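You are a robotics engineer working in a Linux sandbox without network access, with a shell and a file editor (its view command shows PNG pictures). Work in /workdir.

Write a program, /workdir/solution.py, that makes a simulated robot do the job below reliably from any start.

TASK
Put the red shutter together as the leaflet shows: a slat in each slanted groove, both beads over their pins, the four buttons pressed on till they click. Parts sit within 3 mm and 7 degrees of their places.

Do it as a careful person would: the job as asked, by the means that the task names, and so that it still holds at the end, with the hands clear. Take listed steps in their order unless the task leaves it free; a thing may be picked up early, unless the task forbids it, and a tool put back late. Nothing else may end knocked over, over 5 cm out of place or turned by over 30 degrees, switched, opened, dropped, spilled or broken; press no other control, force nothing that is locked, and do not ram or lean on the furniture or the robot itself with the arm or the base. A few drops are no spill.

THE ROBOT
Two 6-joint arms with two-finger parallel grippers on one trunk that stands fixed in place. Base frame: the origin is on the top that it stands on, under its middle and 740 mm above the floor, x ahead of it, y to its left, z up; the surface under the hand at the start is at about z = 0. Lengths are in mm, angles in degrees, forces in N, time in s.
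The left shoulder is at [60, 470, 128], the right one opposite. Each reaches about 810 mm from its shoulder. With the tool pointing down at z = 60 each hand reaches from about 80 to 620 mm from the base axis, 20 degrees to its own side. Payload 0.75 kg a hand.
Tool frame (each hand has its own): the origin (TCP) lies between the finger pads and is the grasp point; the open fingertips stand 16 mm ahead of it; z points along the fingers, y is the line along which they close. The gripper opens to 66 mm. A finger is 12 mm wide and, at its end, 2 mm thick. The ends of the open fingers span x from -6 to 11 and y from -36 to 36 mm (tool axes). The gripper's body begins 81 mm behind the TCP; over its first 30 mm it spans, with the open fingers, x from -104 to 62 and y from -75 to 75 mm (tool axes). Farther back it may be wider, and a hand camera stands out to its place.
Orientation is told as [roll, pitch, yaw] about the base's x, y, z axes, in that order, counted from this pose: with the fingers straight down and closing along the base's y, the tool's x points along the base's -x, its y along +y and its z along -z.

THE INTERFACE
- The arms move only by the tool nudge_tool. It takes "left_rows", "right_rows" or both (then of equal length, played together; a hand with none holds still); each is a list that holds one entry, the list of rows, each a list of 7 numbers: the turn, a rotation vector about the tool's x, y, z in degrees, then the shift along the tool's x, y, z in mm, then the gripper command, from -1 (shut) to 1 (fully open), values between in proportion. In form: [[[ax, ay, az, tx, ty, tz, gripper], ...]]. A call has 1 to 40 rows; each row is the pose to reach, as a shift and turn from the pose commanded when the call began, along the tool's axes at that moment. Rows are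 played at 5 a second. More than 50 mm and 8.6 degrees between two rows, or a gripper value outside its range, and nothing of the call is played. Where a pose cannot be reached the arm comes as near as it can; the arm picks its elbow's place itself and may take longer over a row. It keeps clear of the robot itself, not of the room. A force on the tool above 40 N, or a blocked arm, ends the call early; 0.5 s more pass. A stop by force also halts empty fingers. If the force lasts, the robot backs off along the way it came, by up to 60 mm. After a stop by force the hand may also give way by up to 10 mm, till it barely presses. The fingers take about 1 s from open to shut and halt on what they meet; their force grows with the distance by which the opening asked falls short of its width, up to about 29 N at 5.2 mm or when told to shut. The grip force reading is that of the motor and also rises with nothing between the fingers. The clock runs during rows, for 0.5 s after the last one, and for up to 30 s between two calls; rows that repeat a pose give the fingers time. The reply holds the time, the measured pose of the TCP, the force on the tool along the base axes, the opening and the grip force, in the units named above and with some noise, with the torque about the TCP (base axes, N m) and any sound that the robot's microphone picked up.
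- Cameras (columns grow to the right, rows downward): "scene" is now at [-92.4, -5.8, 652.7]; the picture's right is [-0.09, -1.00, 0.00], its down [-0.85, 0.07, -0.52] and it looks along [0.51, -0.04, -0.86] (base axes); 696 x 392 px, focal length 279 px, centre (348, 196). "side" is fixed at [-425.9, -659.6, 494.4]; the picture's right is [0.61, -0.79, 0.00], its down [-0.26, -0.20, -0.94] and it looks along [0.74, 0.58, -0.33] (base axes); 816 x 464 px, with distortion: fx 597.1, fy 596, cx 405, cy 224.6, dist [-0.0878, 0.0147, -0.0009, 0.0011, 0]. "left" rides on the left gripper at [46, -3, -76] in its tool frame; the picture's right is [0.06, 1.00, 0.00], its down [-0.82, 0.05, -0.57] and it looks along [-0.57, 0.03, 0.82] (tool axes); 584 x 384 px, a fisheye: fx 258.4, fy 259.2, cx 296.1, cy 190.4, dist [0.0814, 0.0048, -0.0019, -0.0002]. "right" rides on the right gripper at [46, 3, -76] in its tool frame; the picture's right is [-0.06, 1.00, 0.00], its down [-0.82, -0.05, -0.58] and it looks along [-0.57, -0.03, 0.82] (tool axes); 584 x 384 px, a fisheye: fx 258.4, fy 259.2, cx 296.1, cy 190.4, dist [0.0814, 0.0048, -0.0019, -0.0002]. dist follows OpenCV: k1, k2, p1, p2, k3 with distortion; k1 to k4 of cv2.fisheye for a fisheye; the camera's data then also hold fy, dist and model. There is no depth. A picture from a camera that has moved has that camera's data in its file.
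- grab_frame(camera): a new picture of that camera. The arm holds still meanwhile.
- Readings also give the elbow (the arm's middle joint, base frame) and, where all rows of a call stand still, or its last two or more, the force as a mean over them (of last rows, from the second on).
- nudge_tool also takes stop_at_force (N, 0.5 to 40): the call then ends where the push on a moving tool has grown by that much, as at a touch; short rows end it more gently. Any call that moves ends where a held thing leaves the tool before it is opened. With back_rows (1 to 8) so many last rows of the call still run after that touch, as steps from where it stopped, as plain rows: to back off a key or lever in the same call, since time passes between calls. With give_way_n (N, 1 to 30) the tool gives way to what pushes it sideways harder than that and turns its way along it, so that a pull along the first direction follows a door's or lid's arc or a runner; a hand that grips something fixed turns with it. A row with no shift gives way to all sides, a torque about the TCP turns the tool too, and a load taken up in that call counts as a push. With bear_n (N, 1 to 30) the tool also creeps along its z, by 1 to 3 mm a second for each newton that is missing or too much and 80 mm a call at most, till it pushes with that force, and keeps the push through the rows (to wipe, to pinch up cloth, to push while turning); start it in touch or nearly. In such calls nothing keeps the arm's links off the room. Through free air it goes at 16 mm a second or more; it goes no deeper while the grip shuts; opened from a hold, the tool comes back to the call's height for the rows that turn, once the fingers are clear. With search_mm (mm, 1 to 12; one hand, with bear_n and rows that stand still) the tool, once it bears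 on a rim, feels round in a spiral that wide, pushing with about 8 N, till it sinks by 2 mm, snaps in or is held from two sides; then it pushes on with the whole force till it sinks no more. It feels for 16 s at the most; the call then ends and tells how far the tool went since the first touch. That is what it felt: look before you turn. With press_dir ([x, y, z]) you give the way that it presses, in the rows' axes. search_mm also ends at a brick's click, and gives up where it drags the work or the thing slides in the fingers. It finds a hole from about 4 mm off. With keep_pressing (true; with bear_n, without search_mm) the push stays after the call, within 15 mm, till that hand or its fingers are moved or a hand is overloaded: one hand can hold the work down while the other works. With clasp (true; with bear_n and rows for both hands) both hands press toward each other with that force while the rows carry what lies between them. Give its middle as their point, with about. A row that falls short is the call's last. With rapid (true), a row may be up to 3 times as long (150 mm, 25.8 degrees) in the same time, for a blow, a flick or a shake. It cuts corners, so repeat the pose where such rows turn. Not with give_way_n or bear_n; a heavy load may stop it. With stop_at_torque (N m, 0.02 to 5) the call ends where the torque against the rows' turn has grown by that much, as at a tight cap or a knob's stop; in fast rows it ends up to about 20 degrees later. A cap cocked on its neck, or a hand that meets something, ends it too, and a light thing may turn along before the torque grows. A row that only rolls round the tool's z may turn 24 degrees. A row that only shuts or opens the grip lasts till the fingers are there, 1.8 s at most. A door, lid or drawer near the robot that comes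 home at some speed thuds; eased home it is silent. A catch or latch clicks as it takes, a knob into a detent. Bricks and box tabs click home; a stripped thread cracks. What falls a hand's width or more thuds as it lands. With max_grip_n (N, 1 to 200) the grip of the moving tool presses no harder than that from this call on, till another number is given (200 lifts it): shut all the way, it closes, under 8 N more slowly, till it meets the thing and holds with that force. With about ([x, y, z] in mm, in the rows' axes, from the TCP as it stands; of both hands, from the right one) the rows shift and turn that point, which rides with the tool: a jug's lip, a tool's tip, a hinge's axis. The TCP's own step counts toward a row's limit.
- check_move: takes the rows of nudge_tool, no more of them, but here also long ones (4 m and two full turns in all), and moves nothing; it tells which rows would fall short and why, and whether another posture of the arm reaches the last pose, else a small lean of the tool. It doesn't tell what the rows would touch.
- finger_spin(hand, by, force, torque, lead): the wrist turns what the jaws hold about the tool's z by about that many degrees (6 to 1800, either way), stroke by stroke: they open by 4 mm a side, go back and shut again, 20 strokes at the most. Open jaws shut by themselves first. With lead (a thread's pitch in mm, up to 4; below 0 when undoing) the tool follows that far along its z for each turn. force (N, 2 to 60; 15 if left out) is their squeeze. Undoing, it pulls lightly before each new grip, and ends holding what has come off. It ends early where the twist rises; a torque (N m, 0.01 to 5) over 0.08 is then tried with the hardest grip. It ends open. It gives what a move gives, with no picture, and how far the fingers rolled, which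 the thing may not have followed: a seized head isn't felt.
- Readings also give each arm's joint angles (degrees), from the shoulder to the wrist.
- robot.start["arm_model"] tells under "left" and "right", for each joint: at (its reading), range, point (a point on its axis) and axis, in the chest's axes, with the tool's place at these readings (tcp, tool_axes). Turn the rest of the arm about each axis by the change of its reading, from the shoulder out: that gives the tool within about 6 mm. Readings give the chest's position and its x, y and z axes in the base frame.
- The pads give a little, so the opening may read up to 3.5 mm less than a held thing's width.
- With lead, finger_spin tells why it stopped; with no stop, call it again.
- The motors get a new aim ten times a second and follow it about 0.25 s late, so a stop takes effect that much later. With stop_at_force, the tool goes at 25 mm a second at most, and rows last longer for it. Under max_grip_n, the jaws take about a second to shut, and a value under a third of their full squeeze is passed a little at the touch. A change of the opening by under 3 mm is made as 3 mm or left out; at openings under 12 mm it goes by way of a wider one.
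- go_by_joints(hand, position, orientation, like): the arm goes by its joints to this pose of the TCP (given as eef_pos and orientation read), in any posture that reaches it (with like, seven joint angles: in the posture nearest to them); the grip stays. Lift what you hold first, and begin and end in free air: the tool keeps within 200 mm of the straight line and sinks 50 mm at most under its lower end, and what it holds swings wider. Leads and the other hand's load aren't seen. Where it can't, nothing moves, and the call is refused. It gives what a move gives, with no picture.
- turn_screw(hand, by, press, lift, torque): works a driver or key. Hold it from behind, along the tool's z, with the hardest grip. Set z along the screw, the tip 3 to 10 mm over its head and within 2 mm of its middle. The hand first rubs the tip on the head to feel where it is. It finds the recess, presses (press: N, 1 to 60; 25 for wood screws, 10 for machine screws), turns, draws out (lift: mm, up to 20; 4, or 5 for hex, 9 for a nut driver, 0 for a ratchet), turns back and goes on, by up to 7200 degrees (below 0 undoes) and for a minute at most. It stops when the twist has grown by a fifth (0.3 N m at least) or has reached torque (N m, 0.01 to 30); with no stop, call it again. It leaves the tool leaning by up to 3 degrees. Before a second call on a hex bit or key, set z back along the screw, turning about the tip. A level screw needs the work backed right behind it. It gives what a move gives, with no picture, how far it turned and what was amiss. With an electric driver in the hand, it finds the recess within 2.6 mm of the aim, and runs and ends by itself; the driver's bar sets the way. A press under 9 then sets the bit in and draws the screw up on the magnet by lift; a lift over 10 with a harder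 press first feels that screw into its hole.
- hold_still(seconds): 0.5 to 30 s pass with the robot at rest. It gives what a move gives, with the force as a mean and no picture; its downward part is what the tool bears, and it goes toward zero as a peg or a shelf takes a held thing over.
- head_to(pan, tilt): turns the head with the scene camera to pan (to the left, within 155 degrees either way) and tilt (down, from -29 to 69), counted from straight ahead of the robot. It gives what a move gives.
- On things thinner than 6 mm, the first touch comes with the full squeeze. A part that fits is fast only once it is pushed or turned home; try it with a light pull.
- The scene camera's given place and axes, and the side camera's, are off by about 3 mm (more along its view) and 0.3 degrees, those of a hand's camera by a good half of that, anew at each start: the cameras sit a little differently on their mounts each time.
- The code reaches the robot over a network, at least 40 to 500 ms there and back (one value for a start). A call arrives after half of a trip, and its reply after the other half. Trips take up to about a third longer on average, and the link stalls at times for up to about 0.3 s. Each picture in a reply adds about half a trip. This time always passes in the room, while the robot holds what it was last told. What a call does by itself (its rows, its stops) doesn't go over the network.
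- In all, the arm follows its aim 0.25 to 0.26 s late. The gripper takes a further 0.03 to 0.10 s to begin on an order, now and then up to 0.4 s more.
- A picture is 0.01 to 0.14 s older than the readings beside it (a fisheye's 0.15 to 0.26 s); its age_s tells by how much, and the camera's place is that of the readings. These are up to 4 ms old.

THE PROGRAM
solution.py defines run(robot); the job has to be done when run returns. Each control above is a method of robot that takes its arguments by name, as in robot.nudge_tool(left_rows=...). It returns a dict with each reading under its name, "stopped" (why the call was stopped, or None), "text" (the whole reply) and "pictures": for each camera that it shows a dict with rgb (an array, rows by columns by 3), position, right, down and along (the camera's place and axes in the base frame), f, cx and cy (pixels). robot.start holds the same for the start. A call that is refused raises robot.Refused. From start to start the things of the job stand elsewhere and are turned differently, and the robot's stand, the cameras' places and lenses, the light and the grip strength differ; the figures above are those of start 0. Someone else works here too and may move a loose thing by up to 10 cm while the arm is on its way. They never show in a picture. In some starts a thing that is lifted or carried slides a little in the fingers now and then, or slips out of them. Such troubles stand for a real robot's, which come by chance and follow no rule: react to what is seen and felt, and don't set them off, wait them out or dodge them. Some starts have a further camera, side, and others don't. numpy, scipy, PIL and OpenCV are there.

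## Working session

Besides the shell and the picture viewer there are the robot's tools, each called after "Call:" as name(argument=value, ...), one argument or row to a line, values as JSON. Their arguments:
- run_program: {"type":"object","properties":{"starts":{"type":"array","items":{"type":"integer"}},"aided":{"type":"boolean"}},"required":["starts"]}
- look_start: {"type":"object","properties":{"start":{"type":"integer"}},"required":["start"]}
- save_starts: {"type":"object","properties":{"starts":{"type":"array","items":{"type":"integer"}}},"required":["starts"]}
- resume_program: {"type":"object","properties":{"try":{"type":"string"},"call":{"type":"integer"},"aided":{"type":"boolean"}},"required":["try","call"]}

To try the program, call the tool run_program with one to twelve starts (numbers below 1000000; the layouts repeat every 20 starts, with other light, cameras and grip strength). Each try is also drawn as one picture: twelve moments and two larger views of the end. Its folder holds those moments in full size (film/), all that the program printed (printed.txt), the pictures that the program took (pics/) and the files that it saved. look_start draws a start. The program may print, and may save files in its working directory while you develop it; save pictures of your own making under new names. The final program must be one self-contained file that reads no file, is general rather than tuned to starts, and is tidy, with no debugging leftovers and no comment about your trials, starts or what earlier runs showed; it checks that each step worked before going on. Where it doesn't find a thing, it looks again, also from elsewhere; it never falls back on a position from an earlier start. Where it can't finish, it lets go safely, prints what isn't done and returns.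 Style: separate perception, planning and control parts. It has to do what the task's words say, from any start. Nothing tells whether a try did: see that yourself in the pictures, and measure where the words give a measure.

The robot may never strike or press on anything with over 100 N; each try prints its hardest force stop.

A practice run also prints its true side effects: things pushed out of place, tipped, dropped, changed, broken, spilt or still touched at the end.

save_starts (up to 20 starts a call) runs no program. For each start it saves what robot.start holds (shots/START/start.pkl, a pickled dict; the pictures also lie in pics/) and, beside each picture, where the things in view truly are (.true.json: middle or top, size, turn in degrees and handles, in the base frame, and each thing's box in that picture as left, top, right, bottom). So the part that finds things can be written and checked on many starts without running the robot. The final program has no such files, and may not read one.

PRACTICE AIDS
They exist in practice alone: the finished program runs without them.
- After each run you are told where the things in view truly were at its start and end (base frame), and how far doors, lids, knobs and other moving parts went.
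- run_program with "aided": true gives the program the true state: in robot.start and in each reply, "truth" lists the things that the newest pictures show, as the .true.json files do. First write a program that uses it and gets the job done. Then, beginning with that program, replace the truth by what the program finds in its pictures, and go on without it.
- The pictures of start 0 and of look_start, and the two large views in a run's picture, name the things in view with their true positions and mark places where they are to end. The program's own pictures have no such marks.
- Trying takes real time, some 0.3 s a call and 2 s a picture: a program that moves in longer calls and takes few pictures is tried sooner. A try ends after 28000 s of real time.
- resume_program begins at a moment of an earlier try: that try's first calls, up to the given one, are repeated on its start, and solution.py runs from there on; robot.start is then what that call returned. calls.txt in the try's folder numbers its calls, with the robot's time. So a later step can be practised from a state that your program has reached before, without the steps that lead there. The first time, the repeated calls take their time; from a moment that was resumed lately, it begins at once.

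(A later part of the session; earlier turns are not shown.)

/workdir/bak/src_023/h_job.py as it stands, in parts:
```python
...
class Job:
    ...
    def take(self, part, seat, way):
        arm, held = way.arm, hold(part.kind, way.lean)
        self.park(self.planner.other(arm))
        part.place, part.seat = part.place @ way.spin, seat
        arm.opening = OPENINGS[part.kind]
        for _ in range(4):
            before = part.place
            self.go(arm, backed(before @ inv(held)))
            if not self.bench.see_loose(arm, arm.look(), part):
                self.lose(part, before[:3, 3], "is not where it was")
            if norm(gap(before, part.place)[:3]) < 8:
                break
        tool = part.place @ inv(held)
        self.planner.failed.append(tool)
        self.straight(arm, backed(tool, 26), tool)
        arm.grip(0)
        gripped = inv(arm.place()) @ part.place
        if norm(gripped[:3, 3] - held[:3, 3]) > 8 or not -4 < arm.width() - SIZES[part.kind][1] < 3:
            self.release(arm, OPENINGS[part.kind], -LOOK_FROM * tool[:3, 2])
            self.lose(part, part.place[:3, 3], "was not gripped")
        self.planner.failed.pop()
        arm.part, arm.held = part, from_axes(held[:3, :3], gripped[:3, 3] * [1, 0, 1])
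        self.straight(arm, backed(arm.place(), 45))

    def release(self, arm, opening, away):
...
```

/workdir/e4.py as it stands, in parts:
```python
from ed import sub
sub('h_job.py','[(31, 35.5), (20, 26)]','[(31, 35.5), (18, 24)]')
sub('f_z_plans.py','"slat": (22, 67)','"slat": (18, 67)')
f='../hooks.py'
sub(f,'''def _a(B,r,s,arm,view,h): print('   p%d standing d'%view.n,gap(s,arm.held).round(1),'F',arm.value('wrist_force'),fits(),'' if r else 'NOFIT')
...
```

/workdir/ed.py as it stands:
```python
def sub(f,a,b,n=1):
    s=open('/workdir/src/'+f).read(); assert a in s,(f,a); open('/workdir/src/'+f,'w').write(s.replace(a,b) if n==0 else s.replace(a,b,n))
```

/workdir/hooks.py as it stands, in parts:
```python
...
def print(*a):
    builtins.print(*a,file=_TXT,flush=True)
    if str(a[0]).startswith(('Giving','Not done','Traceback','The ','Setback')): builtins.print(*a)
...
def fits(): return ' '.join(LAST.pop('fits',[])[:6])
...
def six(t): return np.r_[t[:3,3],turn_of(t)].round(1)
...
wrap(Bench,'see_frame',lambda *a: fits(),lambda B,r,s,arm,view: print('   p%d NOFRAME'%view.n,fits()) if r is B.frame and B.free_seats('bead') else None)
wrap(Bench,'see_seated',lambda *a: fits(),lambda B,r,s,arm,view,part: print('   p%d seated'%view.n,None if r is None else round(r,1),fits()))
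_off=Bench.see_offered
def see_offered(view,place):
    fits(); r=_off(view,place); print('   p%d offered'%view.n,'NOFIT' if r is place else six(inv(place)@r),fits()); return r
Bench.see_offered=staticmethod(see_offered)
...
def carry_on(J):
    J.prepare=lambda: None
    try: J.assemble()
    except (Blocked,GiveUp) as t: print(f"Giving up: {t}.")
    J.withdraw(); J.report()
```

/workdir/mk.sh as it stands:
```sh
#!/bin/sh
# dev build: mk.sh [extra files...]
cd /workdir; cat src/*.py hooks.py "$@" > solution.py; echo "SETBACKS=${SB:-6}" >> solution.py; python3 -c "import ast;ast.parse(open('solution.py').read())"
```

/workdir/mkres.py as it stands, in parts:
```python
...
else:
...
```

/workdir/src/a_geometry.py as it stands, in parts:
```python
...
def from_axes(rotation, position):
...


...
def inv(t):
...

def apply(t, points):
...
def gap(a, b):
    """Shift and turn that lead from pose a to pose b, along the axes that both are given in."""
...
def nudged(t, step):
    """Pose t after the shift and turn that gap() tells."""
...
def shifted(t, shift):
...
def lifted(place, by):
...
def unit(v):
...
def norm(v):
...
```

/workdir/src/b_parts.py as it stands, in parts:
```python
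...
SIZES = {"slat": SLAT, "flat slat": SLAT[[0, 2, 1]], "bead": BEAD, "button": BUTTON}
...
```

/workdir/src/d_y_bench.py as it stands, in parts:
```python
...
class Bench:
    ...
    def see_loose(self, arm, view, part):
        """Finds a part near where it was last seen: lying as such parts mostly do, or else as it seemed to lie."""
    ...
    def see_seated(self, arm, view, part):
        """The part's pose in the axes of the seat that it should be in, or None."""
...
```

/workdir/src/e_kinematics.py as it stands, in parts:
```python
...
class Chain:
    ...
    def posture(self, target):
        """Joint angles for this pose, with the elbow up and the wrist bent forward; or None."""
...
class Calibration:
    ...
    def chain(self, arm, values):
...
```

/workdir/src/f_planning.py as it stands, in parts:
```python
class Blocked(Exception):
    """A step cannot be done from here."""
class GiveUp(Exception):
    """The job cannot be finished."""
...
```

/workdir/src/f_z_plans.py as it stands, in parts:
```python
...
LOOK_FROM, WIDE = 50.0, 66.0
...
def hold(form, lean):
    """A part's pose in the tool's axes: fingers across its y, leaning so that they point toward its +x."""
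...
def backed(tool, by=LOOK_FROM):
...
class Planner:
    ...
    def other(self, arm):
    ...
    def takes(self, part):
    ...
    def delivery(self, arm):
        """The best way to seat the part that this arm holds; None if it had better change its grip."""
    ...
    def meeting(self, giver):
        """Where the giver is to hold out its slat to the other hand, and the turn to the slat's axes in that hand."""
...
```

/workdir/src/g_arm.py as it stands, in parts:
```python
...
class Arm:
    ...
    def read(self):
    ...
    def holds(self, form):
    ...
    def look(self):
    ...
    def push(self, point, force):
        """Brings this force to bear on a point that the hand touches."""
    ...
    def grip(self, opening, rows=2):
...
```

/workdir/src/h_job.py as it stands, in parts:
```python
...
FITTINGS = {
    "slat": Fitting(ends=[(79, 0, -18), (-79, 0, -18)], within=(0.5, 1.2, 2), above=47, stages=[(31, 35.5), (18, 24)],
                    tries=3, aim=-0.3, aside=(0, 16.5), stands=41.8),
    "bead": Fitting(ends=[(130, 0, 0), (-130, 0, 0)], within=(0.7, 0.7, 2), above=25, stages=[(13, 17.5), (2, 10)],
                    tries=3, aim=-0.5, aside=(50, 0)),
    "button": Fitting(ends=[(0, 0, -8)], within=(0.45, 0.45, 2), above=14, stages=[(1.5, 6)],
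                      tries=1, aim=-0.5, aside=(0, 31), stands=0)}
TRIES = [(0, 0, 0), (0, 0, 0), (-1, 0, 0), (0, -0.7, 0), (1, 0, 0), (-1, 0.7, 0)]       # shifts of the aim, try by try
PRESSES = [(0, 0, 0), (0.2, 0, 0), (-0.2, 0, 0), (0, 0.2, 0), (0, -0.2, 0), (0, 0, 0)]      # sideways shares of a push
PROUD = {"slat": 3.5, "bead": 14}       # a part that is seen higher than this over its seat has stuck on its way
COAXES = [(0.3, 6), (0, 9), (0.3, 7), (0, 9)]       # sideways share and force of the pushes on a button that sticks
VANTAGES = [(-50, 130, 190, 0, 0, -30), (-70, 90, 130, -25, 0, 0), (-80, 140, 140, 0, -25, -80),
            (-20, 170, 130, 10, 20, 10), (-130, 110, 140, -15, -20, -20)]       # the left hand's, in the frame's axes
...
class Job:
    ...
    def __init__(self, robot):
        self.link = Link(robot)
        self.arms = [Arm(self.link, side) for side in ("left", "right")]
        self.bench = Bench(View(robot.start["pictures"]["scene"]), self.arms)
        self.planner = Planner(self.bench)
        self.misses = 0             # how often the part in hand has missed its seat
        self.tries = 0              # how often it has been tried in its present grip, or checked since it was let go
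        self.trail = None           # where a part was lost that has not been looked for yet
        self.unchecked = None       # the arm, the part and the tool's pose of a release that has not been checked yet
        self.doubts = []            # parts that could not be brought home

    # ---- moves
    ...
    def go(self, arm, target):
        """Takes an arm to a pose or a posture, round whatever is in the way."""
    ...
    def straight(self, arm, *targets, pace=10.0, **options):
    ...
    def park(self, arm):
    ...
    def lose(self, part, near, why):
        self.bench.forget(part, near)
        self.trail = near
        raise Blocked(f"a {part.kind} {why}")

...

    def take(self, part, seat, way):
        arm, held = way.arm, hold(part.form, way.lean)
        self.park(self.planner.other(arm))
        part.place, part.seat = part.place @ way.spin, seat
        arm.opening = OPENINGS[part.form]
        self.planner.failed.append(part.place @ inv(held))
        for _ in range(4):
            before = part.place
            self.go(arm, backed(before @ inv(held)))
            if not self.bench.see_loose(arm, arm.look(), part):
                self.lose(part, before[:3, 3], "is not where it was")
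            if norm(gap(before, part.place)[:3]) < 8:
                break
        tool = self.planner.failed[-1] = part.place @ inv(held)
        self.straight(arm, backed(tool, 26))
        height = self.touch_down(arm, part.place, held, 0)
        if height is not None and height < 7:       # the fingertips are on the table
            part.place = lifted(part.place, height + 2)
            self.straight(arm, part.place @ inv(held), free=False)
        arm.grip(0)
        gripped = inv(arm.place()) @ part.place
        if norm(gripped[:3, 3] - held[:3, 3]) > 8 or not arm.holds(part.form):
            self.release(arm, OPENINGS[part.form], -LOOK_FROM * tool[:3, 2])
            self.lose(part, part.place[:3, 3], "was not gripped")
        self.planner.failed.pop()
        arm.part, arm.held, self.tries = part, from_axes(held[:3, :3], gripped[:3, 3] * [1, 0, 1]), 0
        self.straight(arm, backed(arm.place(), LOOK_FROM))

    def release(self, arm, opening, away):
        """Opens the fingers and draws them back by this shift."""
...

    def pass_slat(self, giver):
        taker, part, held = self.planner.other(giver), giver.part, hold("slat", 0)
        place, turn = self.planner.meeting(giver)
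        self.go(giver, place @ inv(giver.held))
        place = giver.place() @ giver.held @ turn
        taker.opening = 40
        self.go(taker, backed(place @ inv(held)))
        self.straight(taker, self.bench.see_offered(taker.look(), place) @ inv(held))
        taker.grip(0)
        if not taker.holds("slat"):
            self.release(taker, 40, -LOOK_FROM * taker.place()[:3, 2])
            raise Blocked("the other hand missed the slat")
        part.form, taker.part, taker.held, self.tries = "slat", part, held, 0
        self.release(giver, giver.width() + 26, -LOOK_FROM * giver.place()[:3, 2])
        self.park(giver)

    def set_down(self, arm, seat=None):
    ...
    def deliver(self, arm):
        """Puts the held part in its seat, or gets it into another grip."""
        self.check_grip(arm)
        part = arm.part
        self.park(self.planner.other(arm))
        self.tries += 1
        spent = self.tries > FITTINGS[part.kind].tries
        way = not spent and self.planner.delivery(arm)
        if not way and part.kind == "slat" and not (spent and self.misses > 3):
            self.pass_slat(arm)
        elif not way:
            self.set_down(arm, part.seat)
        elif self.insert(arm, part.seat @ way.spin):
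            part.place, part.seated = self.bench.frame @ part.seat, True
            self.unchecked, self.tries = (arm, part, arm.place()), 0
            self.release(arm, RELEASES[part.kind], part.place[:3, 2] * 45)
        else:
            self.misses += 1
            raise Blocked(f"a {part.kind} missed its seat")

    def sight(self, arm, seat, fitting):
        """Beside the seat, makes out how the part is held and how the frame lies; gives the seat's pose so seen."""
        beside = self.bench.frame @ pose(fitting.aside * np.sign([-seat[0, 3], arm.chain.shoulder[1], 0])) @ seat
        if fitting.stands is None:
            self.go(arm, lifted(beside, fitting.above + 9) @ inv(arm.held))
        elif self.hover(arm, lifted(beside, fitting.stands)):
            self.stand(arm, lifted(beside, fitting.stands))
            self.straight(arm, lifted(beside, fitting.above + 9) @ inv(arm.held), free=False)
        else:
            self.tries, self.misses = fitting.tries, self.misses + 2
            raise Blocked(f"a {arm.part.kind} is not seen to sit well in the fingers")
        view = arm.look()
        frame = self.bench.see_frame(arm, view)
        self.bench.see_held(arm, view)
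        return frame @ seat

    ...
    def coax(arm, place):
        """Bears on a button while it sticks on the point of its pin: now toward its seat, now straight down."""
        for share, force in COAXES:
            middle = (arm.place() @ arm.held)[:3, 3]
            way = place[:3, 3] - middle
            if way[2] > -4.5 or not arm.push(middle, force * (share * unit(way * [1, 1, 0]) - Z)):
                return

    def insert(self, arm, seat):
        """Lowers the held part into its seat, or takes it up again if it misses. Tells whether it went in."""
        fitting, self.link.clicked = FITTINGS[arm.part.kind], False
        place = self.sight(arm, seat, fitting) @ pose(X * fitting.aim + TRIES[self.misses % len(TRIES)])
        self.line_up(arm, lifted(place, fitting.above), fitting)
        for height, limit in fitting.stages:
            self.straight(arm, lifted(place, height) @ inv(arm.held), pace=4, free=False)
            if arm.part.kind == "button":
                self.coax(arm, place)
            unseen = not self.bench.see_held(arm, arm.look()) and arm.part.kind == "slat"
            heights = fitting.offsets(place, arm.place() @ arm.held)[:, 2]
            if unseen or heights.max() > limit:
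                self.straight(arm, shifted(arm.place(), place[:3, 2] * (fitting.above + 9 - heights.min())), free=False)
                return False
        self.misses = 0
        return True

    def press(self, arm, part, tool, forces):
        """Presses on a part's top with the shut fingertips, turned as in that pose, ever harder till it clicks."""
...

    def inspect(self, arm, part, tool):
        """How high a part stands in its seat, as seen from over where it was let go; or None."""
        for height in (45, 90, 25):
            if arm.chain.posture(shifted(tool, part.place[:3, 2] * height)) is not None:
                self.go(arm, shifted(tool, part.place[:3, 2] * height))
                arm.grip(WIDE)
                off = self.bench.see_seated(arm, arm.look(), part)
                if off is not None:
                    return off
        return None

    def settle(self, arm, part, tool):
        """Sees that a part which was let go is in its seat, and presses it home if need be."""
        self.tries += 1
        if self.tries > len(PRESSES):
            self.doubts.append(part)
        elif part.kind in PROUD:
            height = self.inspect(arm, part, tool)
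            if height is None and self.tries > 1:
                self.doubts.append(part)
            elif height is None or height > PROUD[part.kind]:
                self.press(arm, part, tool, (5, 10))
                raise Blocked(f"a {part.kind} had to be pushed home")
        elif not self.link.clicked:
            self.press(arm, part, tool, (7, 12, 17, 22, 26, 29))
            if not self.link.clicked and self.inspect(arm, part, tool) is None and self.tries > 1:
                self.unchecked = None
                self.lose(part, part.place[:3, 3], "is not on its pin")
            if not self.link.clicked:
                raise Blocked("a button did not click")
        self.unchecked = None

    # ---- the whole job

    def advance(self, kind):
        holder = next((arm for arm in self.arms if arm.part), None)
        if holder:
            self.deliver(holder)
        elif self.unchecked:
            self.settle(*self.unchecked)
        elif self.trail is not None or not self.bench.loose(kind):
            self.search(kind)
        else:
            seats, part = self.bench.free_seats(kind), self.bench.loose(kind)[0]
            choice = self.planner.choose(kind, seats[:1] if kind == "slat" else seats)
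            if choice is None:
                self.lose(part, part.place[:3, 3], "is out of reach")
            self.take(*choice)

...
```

```bash
cd /workdir; python3 - <<'E'
from ed import sub
f='h_job.py'
sub(f,'tries=3, aim=-0.3, aside','tries=3, aim=-0.7, aside')
sub(f,'TRIES = [(0, 0, 0), (0, 0, 0), (-1, 0, 0), (0, -0.7, 0), (1, 0, 0), (-1, 0.7, 0)]       # shifts of the aim, try by try',
      'TRIES = [(0, 0, 0), (0, 0, 0), (-0.6, 0, 0), (0, -0.7, 0), (0.8, 0, 0), (-0.6, 0.7, 0)]     # shifts of the aim, in turn')
sub(f,'''PROUD = {"slat": 3.5, "bead": 14}       # a part that is seen higher than this over its seat has stuck on its way
''','''PROUD = {"slat": 3.5, "bead": 14}       # a part that is seen higher than this over its seat has stuck on its way
ASKEW = 22                              # and a slat's end as high as this rests on the frame
''')
sub(f,'''        self.tries = 0              # how often it has been tried''','''        self.regrips = 0            # how often its grip has been given up
        self.tries = 0              # how often it has been tried''')
sub(f,'''        self.doubts = []            # parts that could not be brought home
''','''        self.doubts = []            # buttons that were not heard to click
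''')
sub(f,'''        self.trail = near
        raise''','''        self.trail, self.unchecked = near, None
        raise''')
sub(f,'''    def take(self, part, seat, way):
        arm, held''','''    def give_up_grip(self, part, why):
        self.tries = max(self.tries, FITTINGS[part.kind].tries)
        raise Blocked(f"a {part.kind} {why}")

    def take(self, part, seat, way):
        """Picks up a loose part after a close look, or one that has just been seen to lodge over its seat."""
        arm, held''')
sub(f,'''            if not self.bench.see_loose(arm, arm.look(), part):
                self.lose(part, before''','''            if not part.seated and not self.bench.see_loose(arm, arm.look(), part):
                self.lose(part, before''')
sub(f,'''        arm.part, arm.held, self.tries = part, from_axes(held[:3, :3], gripped[:3, 3] * [1, 0, 1]), 0
''','''        arm.part, arm.held = part, from_axes(held[:3, :3], gripped[:3, 3] * [1, 0, 1])
        part.seated, self.unchecked, self.tries = False, None, 0
''')
sub(f,'''    def pass_slat(self, giver):
        taker, part, held = self.planner.other(giver), giver.part, hold("slat", 0)
        place, turn = self.planner.meeting(giver)
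        self.go(giver, place @ inv(giver.held))
        place = giver.place() @ giver.held @ turn
        taker.opening = 40
        self.go(taker, backed(place @ inv(held)))
        self.straight(taker, self.bench.see_offered(taker.look(), place) @ inv(held))
        taker.grip(0)
        if not taker.holds("slat"):
            self.release(taker, 40, -LOOK_FROM * taker.place()[:3, 2])
            raise Blocked("the other hand missed the slat")
''','''    def offer(self, giver, taker, held):
        """Holds a slat out till the other hand sees it as it means to grip it; gives that hand's pose for the grip."""
        for _ in range(3):
            self.park(taker)
            place, turn = self.planner.meeting(giver)
            self.go(giver, place @ inv(giver.held))
            place = giver.place() @ giver.held @ turn
            self.go(taker, backed(place @ inv(held)))
            seen = self.bench.see_offered(taker.look(), place, giver)
            if seen is None:
                break
            slide = gap(giver.held, inv(giver.place()) @ seen @ inv(turn)) * [1, 0, 1, 0, 1, 0]
            giver.held = nudged(giver.held, slide)
            if abs(slide[4]) < 10:
                return seen @ inv(held)
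        return self.give_up_grip(giver.part, "is not seen by the hand that is to take it")

    def pass_slat(self, giver):
        taker, part, held = self.planner.other(giver), giver.part, hold("slat", 0)
        taker.opening = 40
        self.straight(taker, self.offer(giver, taker, held))
        taker.grip(0)
        if not taker.holds("slat"):
            self.release(taker, 40, -LOOK_FROM * taker.place()[:3, 2])
            self.give_up_grip(part, "was missed by the other hand")
''')
sub(f,'''        way = not spent and self.planner.delivery(arm)
        if not way and part.kind == "slat" and not (spent and self.misses > 3):
            self.pass_slat(arm)
        elif not way:
            self.set_down(arm, part.seat)
        elif self.insert(arm, part.seat @ way.spin):
            part.place, part.seated = self.bench.frame @ part.seat, True
            self.unchecked, self.tries = (arm, part, arm.place()), 0
''','''        self.regrips += spent
        way = not spent and self.planner.delivery(arm)
        if not way and part.kind == "slat" and self.regrips < 2:
            self.pass_slat(arm)
        elif not way:
            self.regrips = self.tries = 0
            self.set_down(arm, part.seat)
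        elif self.insert(arm, part.seat @ way.spin):
            part.place, part.seated, self.unchecked = self.bench.frame @ part.seat, True, (arm, part, arm.place())
            self.misses = self.regrips = self.tries = 0
''')
sub(f,'''            self.tries, self.misses = fitting.tries, self.misses + 2
            raise Blocked(f"a {arm.part.kind} is not seen to sit well in the fingers")
''','''            self.give_up_grip(arm.part, "is not seen to sit well in the fingers")
''')
sub(f,'''        self.misses = 0
        return True
''','''        return True
''')
sub(f,'''        """Bears on a button while it sticks on the point of its pin: now toward its seat, now straight down."""
        for share, force in COAXES:
            middle = (arm.place() @ arm.held)[:3, 3]
            way = place[:3, 3] - middle
            if way[2] > -4.5 or not arm.push(middle, force * (share * unit(way * [1, 1, 0]) - Z)):
                return
''','''        """Bears on a button while it sticks on the point of its pin: now toward its seat, now straight down.

        Then it eases off, since a click that comes while a picture is taken is not heard."""
        for share, force in COAXES:
            middle = (arm.place() @ arm.held)[:3, 3]
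            way = place[:3, 3] - middle
            if way[2] > -4.5 or not arm.push(middle, force * (share * unit(way * [1, 1, 0]) - Z)):
                break
        arm.push(place[:3, 3], np.zeros(3))
''')
s=open('src/h_job.py').read()
a=s.index('    def inspect('); b=s.index('    # ---- the whole job')
s=s[:a]+'''    def inspect(self, arm, part, tool):
        """A part's pose in the axes of its seat, as seen from over where it was let go; or None."""
        for height in (45, 90, 25):
            over = tool @ inv(part.place) @ lifted(part.place, height) @ inv(tool) @ tool
            if arm.chain.posture(over) is not None:
                self.go(arm, over)
                arm.grip(WIDE)
                off = self.bench.see_seated(arm, arm.look(), part)
                if off is not None:
                    return off
        return None

    def settle(self, arm, part, tool):
        """Sees that a slat or a bead which was let go is in its seat; else presses it home or takes it up again."""
        off = self.inspect(arm, part, tool)
        if off is None:
            self.lose(part, part.place[:3, 3], "is not in its seat")
        height = max(apply(off, X * end * SIZES[part.kind] / 2)[2] for end in (1, -1))
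        if height <= PROUD[part.kind]:
            self.unchecked = None
        elif self.tries > len(PRESSES):
            raise GiveUp(f"a {part.kind} does not go home")
        elif part.kind == "slat" and height > ASKEW:
            part.place = self.bench.frame @ part.seat @ off
            ways = self.planner.takes(part)
            if ways:
                self.take(part, part.seat, max(ways, key=lambda way: way.merit))
            raise Blocked("a slat had lodged askew")
        else:
            self.press(arm, part, tool, (5, 10))
            raise Blocked(f"a {part.kind} had to be pushed home")

    def click_on(self, arm, part, tool):
        """Presses a button that was let go on its pin, unless it has clicked already."""
        if not self.link.clicked and self.tries <= len(PRESSES):
            self.press(arm, part, tool, (7, 12, 17, 22, 26, 29))
            if not self.link.clicked and self.inspect(arm, part, tool) is None and self.tries > 1:
                self.lose(part, part.place[:3, 3], "is not on its pin")
            if not self.link.clicked:
                raise Blocked("a button did not click")
        if not self.link.clicked:
            self.doubts.append(part)
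        self.unchecked = None

'''.replace("tool @ inv(part.place) @ lifted(part.place, height) @ inv(tool) @ tool","shifted(tool, part.place[:3, 2] * height)")+s[b:]
open('src/h_job.py','w').write(s)
sub(f,'''        elif self.unchecked:
            self.settle(*self.unchecked)
''','''        elif self.unchecked:
            self.tries += 1
            (self.click_on if self.unchecked[1].kind == "button" else self.settle)(*self.unchecked)
''')
sub('hooks.py' if False else '../hooks.py','''print('   p%d seated'%view.n,None if r is None else round(r,1),fits()))''','''print('   p%d seated'%view.n,None if r is None else round(max(apply(r,X*e*SIZES[part.kind]/2)[2] for e in(1,-1)),1),fits(),'' if r is None or norm(r[:3,3])<4 else six(r)))''')
sub('../hooks.py','''def see_offered(view,place):
    fits(); r=_off(view,place); print('   p%d offered'%view.n,'NOFIT' if r is place else six(inv(place)@r),fits()); return r''','''def see_offered(view,place,giver):
    fits(); r=_off(view,place,giver); print('   p%d offered'%view.n,'NOFIT' if r is None else six(inv(place)@r),fits()); return r''')
E
cat lint.py | head -30; python3 lint.py; cat smoke.py; cat /tmp/t63.out
```

```text
import ast,builtins,re,collections,symtable
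src=open('/workdir/solution.py').read(); t=ast.parse(src)
# undefined globals
top=symtable.symtable(src,'s','exec'); G={s.get_name() for s in top.get_symbols() if s.is_assigned() or s.is_imported() or s.is_namespace()}
def walk(tb):
    for s in tb.get_symbols():
        if s.is_referenced() and s.is_global() and s.get_name() not in G and not hasattr(builtins,s.get_name()): print('undefined',s.get_name(),tb.get_name())
        if tb.get_type()=='function' and s.is_local() and not s.is_referenced() and not s.is_parameter() and s.get_name()!='_':
            if not any(s.get_name() in [x.get_name() for x in c.get_symbols()] for c in tb.get_children()): print('unused local',s.get_name(),tb.get_name())
    for c in tb.get_children(): walk(c)
walk(top)
names=collections.Counter(re.findall(r'[A-Za-z_]\w*',src))
for n in ast.walk(t):
    if isinstance(n,(ast.FunctionDef,ast.ClassDef)) and names[n.name]<2: print('unused def',n.name)
for g in G:
    if names[g]<2: print('unused global',g)
for n in ast.walk(t):
    if isinstance(n,ast.Attribute) and isinstance(n.ctx,ast.Store) and len(re.findall(r'\.'+n.attr+r'\b',src))<2: print('unused attr',n.attr)
print('blank3',[i for i,m in enumerate(re.finditer(r'\n\n\n\n',src))])
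unused local normal rim
unused local half top_edges
unused local half end_edges
unused local half foot_edges
unused local spread fit_part
unused local place fit_part
unused local least fit_part
unused local close forget
unused local height spot
unused local tool arm_blocks
unused local square delivery
unused local rivals delivery
unused local ends options
unused local seat options
unused local space free_spot
unused local grip play
unused local stops paced
unused def run
unused global run
blank3 []
import os,truth,builtins; os.chdir("/tmp")
exec(open('/workdir/solution.py').read())
class R:
    class Refused(Exception): pass
    start=truth.start(5)
J=Job(R()); v=View(R.start['pictures']['scene']); assert J.bench.find_frame(v)
for form in SIZES: builtins.print(form,[p.place[:3,3].round().tolist() for p in J.bench.hints(v,form)][:12])
flat 7 differ 0
loose slat 333 differ 4
   028_start37 33 old 1 new 0 0.77/0.77 [-0.   0.5 -0.   0.   0.  -1.2] | 0.85/1.00 [  7.6 -10.1  -4.  -25.2   6.4  -2.6]
   030_start40 72 old 1 new 0 0.83/0.83 [ 1.3  2.7 -0.   0.2 -0.  -0.2] | 0.88/0.96 [ 1.6  1.6 -0.1 -3.3  0.1 -0.2]
   030_start45 34 old 0 new 1 0.85/1.00 [ 3.  -5.2 -0.4 -1.9  0.6  0.6] | 1.00/1.00 [ 1.8 -6.4 -3.3 -5.3 -2.8  0.7]
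   030_start46 12 old 1 new 0 0.76/0.76 [ 0.6  0.9 -0.  -0.   0.  -0.9] | 0.81/0.96 [  7.8  -9.3  -4.  -24.6   6.7  -2.3]
offered 63 differ 0
seated slat 117 differ 0
```

```bash
cd /workdir; python3 - <<'E'
from ed import sub
f='h_job.py'
sub(f,'''        if not self.link.clicked and self.tries <= len(PRESSES):
            self.press(arm, part, tool, (7''','''        if self.tries > len(PRESSES):
            self.doubts.append(part)
        elif not self.link.clicked:
            self.press(arm, part, tool, (7''')
sub(f,'''        if not self.link.clicked:
            self.doubts.append(part)
        self.unchecked = None
''','''        self.unchecked = None
''')
sub(f,'        return self.give_up_grip(giver.part','        self.give_up_grip(giver.part')
E
cat > exp20.py <<'E'

def step(J):
    global STEPS
    STEPS=7; carry_on(J)
E
python3 mkres.py 039_start66 141; SB=14 ./mk.sh res.py exp20.py; python3 lint.py | grep -v "unused local"; awk 'length>120' src/*.py; sed -n 138,144p runs/039_start66/calls.txt | cut -c1-100
```

```text
unused def __getattr__
unused attr camera
blank3 []
138 343.7 s nudge_tool
139 343.8 s grab_frame
140 347.1 s nudge_tool
141 349.6 s nudge_tool
142 351.7 s nudge_tool
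143 351.8 s grab_frame
144 356.8 s nudge_tool
```

Call:
resume_program(
  try="039_start66",
  call=141,
)

```text
start 66: the program ran to its end; ended at 540 s after 64 calls; force stops 0; side effects: none; picture: runs/044_start66/film.png
truly, at the start (base frame, mm): shutter slat middle [342.0, 355.0, 24.0], turned 0.0 degrees; shutter slat middle [335.0, 321.0, 24.0], turned 0.0 degrees; shutter slat middle [329.0, 288.0, 24.0], turned 0.0 degrees; shutter slat middle [322.0, 255.0, 24.0], turned 0.0 degrees; shutter slat middle [315.0, 221.0, 24.0], turned 0.0 degrees; shutter slat middle [371.0, -325.0, 24.0], turned -90.0 degrees; shutter slat middle [376.0, -359.0, 24.0], turned -90.0 degrees; shutter slat middle [381.0, -393.0, 24.0], turned -90.0 degrees; shutter slat middle [386.0, -426.0, 24.0], turned -90.0 degrees; cover bead middle [189.0, -63.0, 17.0], turned -89.0 degrees; cover bead middle [238.0, -62.0, 17.0], turned -89.0 degrees; wooden button middle [145.0, 76.0, 8.0], turned 165.0 degrees; wooden button middle [144.0, 372.0, 8.0], turned -165.0 degrees; wooden button middle [270.0, -386.0, 8.0], turned -1.0 degrees; wooden button middle [149.0, -350.0, 8.0], turned 36.0 degrees; red shutter frame middle [390.0, -80.0, 40.0], turned -90.0 degrees
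truly, at the end (base frame, mm): shutter slat middle [342.0, 355.0, 24.0], turned 0.0 degrees; shutter slat middle [335.0, 321.0, 24.0], turned 0.0 degrees; shutter slat middle [329.0, 288.0, 24.0], turned 0.0 degrees; shutter slat middle [322.0, 255.0, 24.0], turned 0.0 degrees; shutter slat middle [315.0, 221.0, 24.0], turned 0.0 degrees; shutter slat middle [102.0, -241.0, 18.0], turned 0.0 degrees; shutter slat middle [376.0, -361.0, 24.0], turned -119.0 degrees; shutter slat middle [391.0, -155.0, 32.0], turned 90.0 degrees; shutter slat middle [390.0, -188.0, 32.0], turned 90.0 degrees; cover bead middle [189.0, -63.0, 17.0], turned -89.0 degrees; cover bead middle [238.0, -62.0, 17.0], turned -89.0 degrees; wooden button middle [145.0, 76.0, 8.0], turned 165.0 degrees; wooden button middle [144.0, 372.0, 8.0], turned -165.0 degrees; wooden button middle [270.0, -386.0, 8.0], turned -1.0 degrees; wooden button middle [149.0, -350.0, 8.0], turned 36.0 degrees; slat comb middle [379.0, -377.0, 9.0], turned -82.0 degrees
Setback: a slat had lodged askew.
Setback: a slat is not seen to sit well in the fingers.
Giving up: too much went wrong.
Not done: 7 of 9 slats are not in place.
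Not done: 2 of 2 beads are not in place.
Not done: 4 of 4 buttons are not in place.
```

```bash
cd /workdir; cut -c1-200 runs/044_start66/log.txt
```

```text
   p0 seated 32.1 427/0.93 48/0.38/0.00 58/0.79/0.94 51/0.41/0.00 61/0.65/0.00 57/0.78/0.92 [  6.2  -0.5  15.6  -0.9 -12.1  -0.7]
c2 p0 TAKE slat [ 395. -163.   45.] -> [  0. -76.  32.] right 0 t=352
Setback: a slat had lodged askew.
   p1 held d [0. 0. 0. 0. 0. 0.] 58/0.68/0.00 57/0.67/0.00 NOFIT
Setback: a slat is not seen to sit well in the fingers.
c9 p1  PASS
   p2 offered [-2.   0.5  9.5  0.  15.2 -0.1] 72/0.81/0.00 78/0.85/0.00 80/0.95/0.00 98/0.97/0.98
   p3 offered [ 0.  -1.5 -0.1  0.  -0.  -0.2] 100/0.99/0.99
c21 p3  PASS
   p4 offered [ 2.4  0.9  5.4  1.  -1.2 -0.1] 101/0.99
   p5 held d [-1.3 -0.  -1.1  0.  -0.1 -0.1] 79/0.90/0.93 
   stand d 3.2 calls 2 F [-2.2, -4.5, 14.6]
   p6 held d [-0.3 -0.2  0.5 -0.   0.6 -0. ] 79/0.91 
   above [ 0.4  0.7 47.3  0.1 -0.   0.1] right
   p7 stage [ 0.7  0.4 31.4  0.1 -0.5 -0.1] F [2.0, 1.2, 3.2] d [-0.1  0.1 -0.2 -0.  -0.3  0. ] 85/0.96 
   p8 stage [ 1.3  0.8 18.3  0.2 -0.   0.1] F [-6.4, -6.1, 2.1] d [-0.1  0.   0.  -0.   0.   0.1] 83/0.95 
   last [ 1.3  0.8 18.3  0.2 -0.   0.1] F [-6.4, -6.1, 2.1]
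   p9 seated -0.5 469/0.98 70/0.98 
c47 p9 TAKE slat [ 370. -325.   24.] -> [  0. -43.  32.] right 0 t=498
Giving up: too much went wrong.
c53 p10  SET DOWN
   p11 held d [ 0.1 -0.2 -0.1 -0.   0.   0. ] 83/0.95 
   stand d 0.6 calls 5 F [-1.0, -2.7, 16.2]
Not done: 7 of 9 slats are not in place.
Not done: 2 of 2 beads are not in place.
Not done: 4 of 4 buttons are not in place.
END real 152 cpu 35
```

View /workdir/runs/044_start66/film.png

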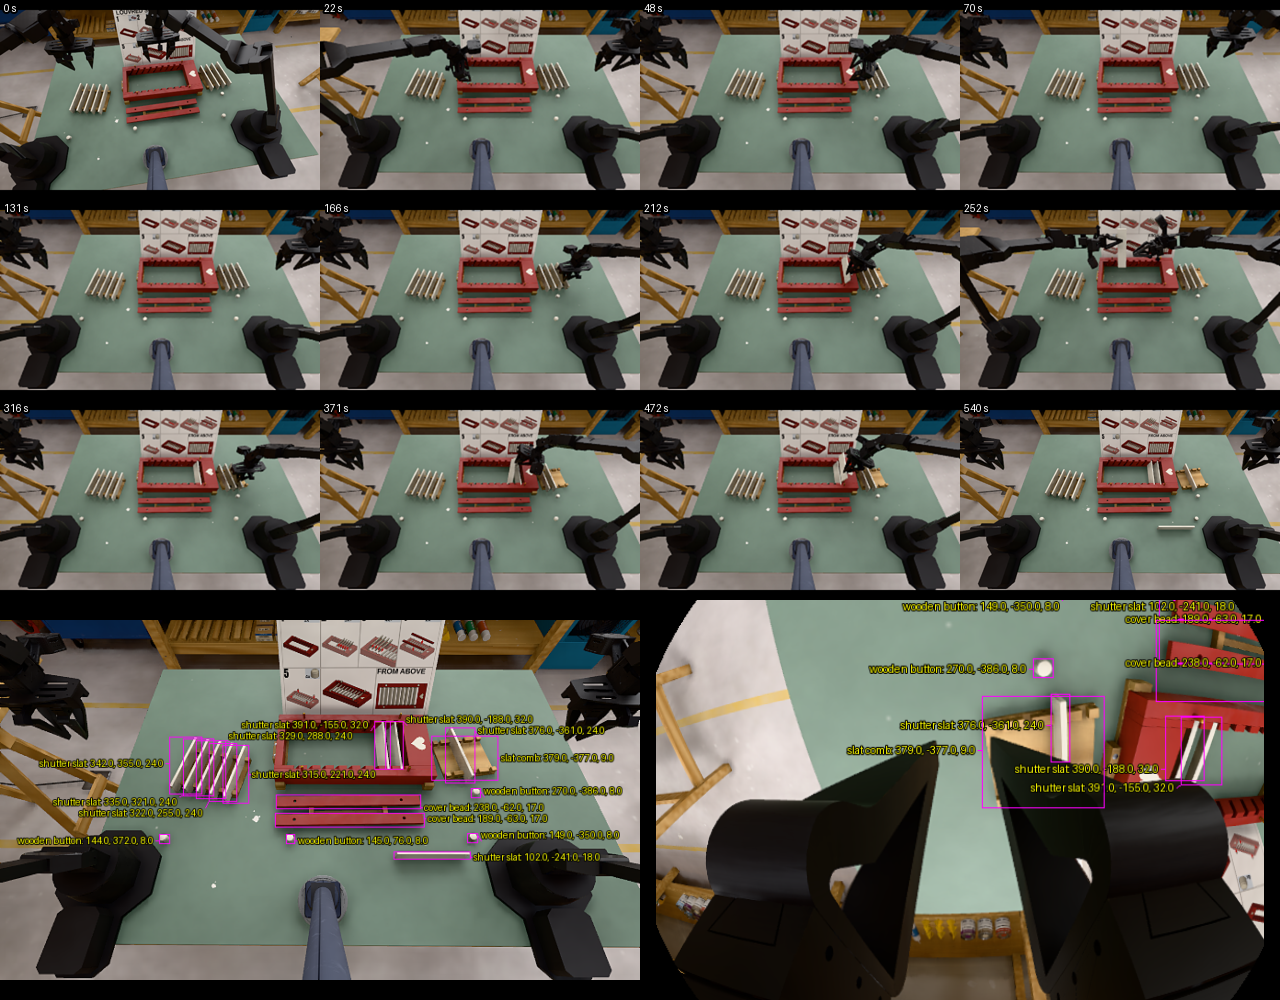

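```bash
cd /workdir; SB=14 ./mk.sh; python3 smoke.py | cut -c1-150
```

```text
slat [[281.0, -416.0, 24.0], [292.0, -449.0, 24.0], [245.0, 223.0, 24.0], [263.0, 288.0, 24.0], [254.0, 256.0, 24.0], [272.0, -383.0, 24.0], [237.0, 1
flat slat [[-23.0, 552.0, 24.0], [-47.0, -552.0, 24.0], [6.0, -556.0, 46.0], [-26.0, 568.0, 4.0], [5.0, 550.0, 46.0], [-52.0, -589.0, 4.0], [251.0, 19
bead [[139.0, -102.0, 16.0], [97.0, -105.0, 16.0]]
button [[120.0, 272.0, 8.0], [120.0, -372.0, 8.0], [-36.0, -98.0, 8.0], [96.0, 158.0, 8.0], [254.0, -324.0, 8.0], [360.0, 322.0, 8.0], [-60.0, 232.0, 
```

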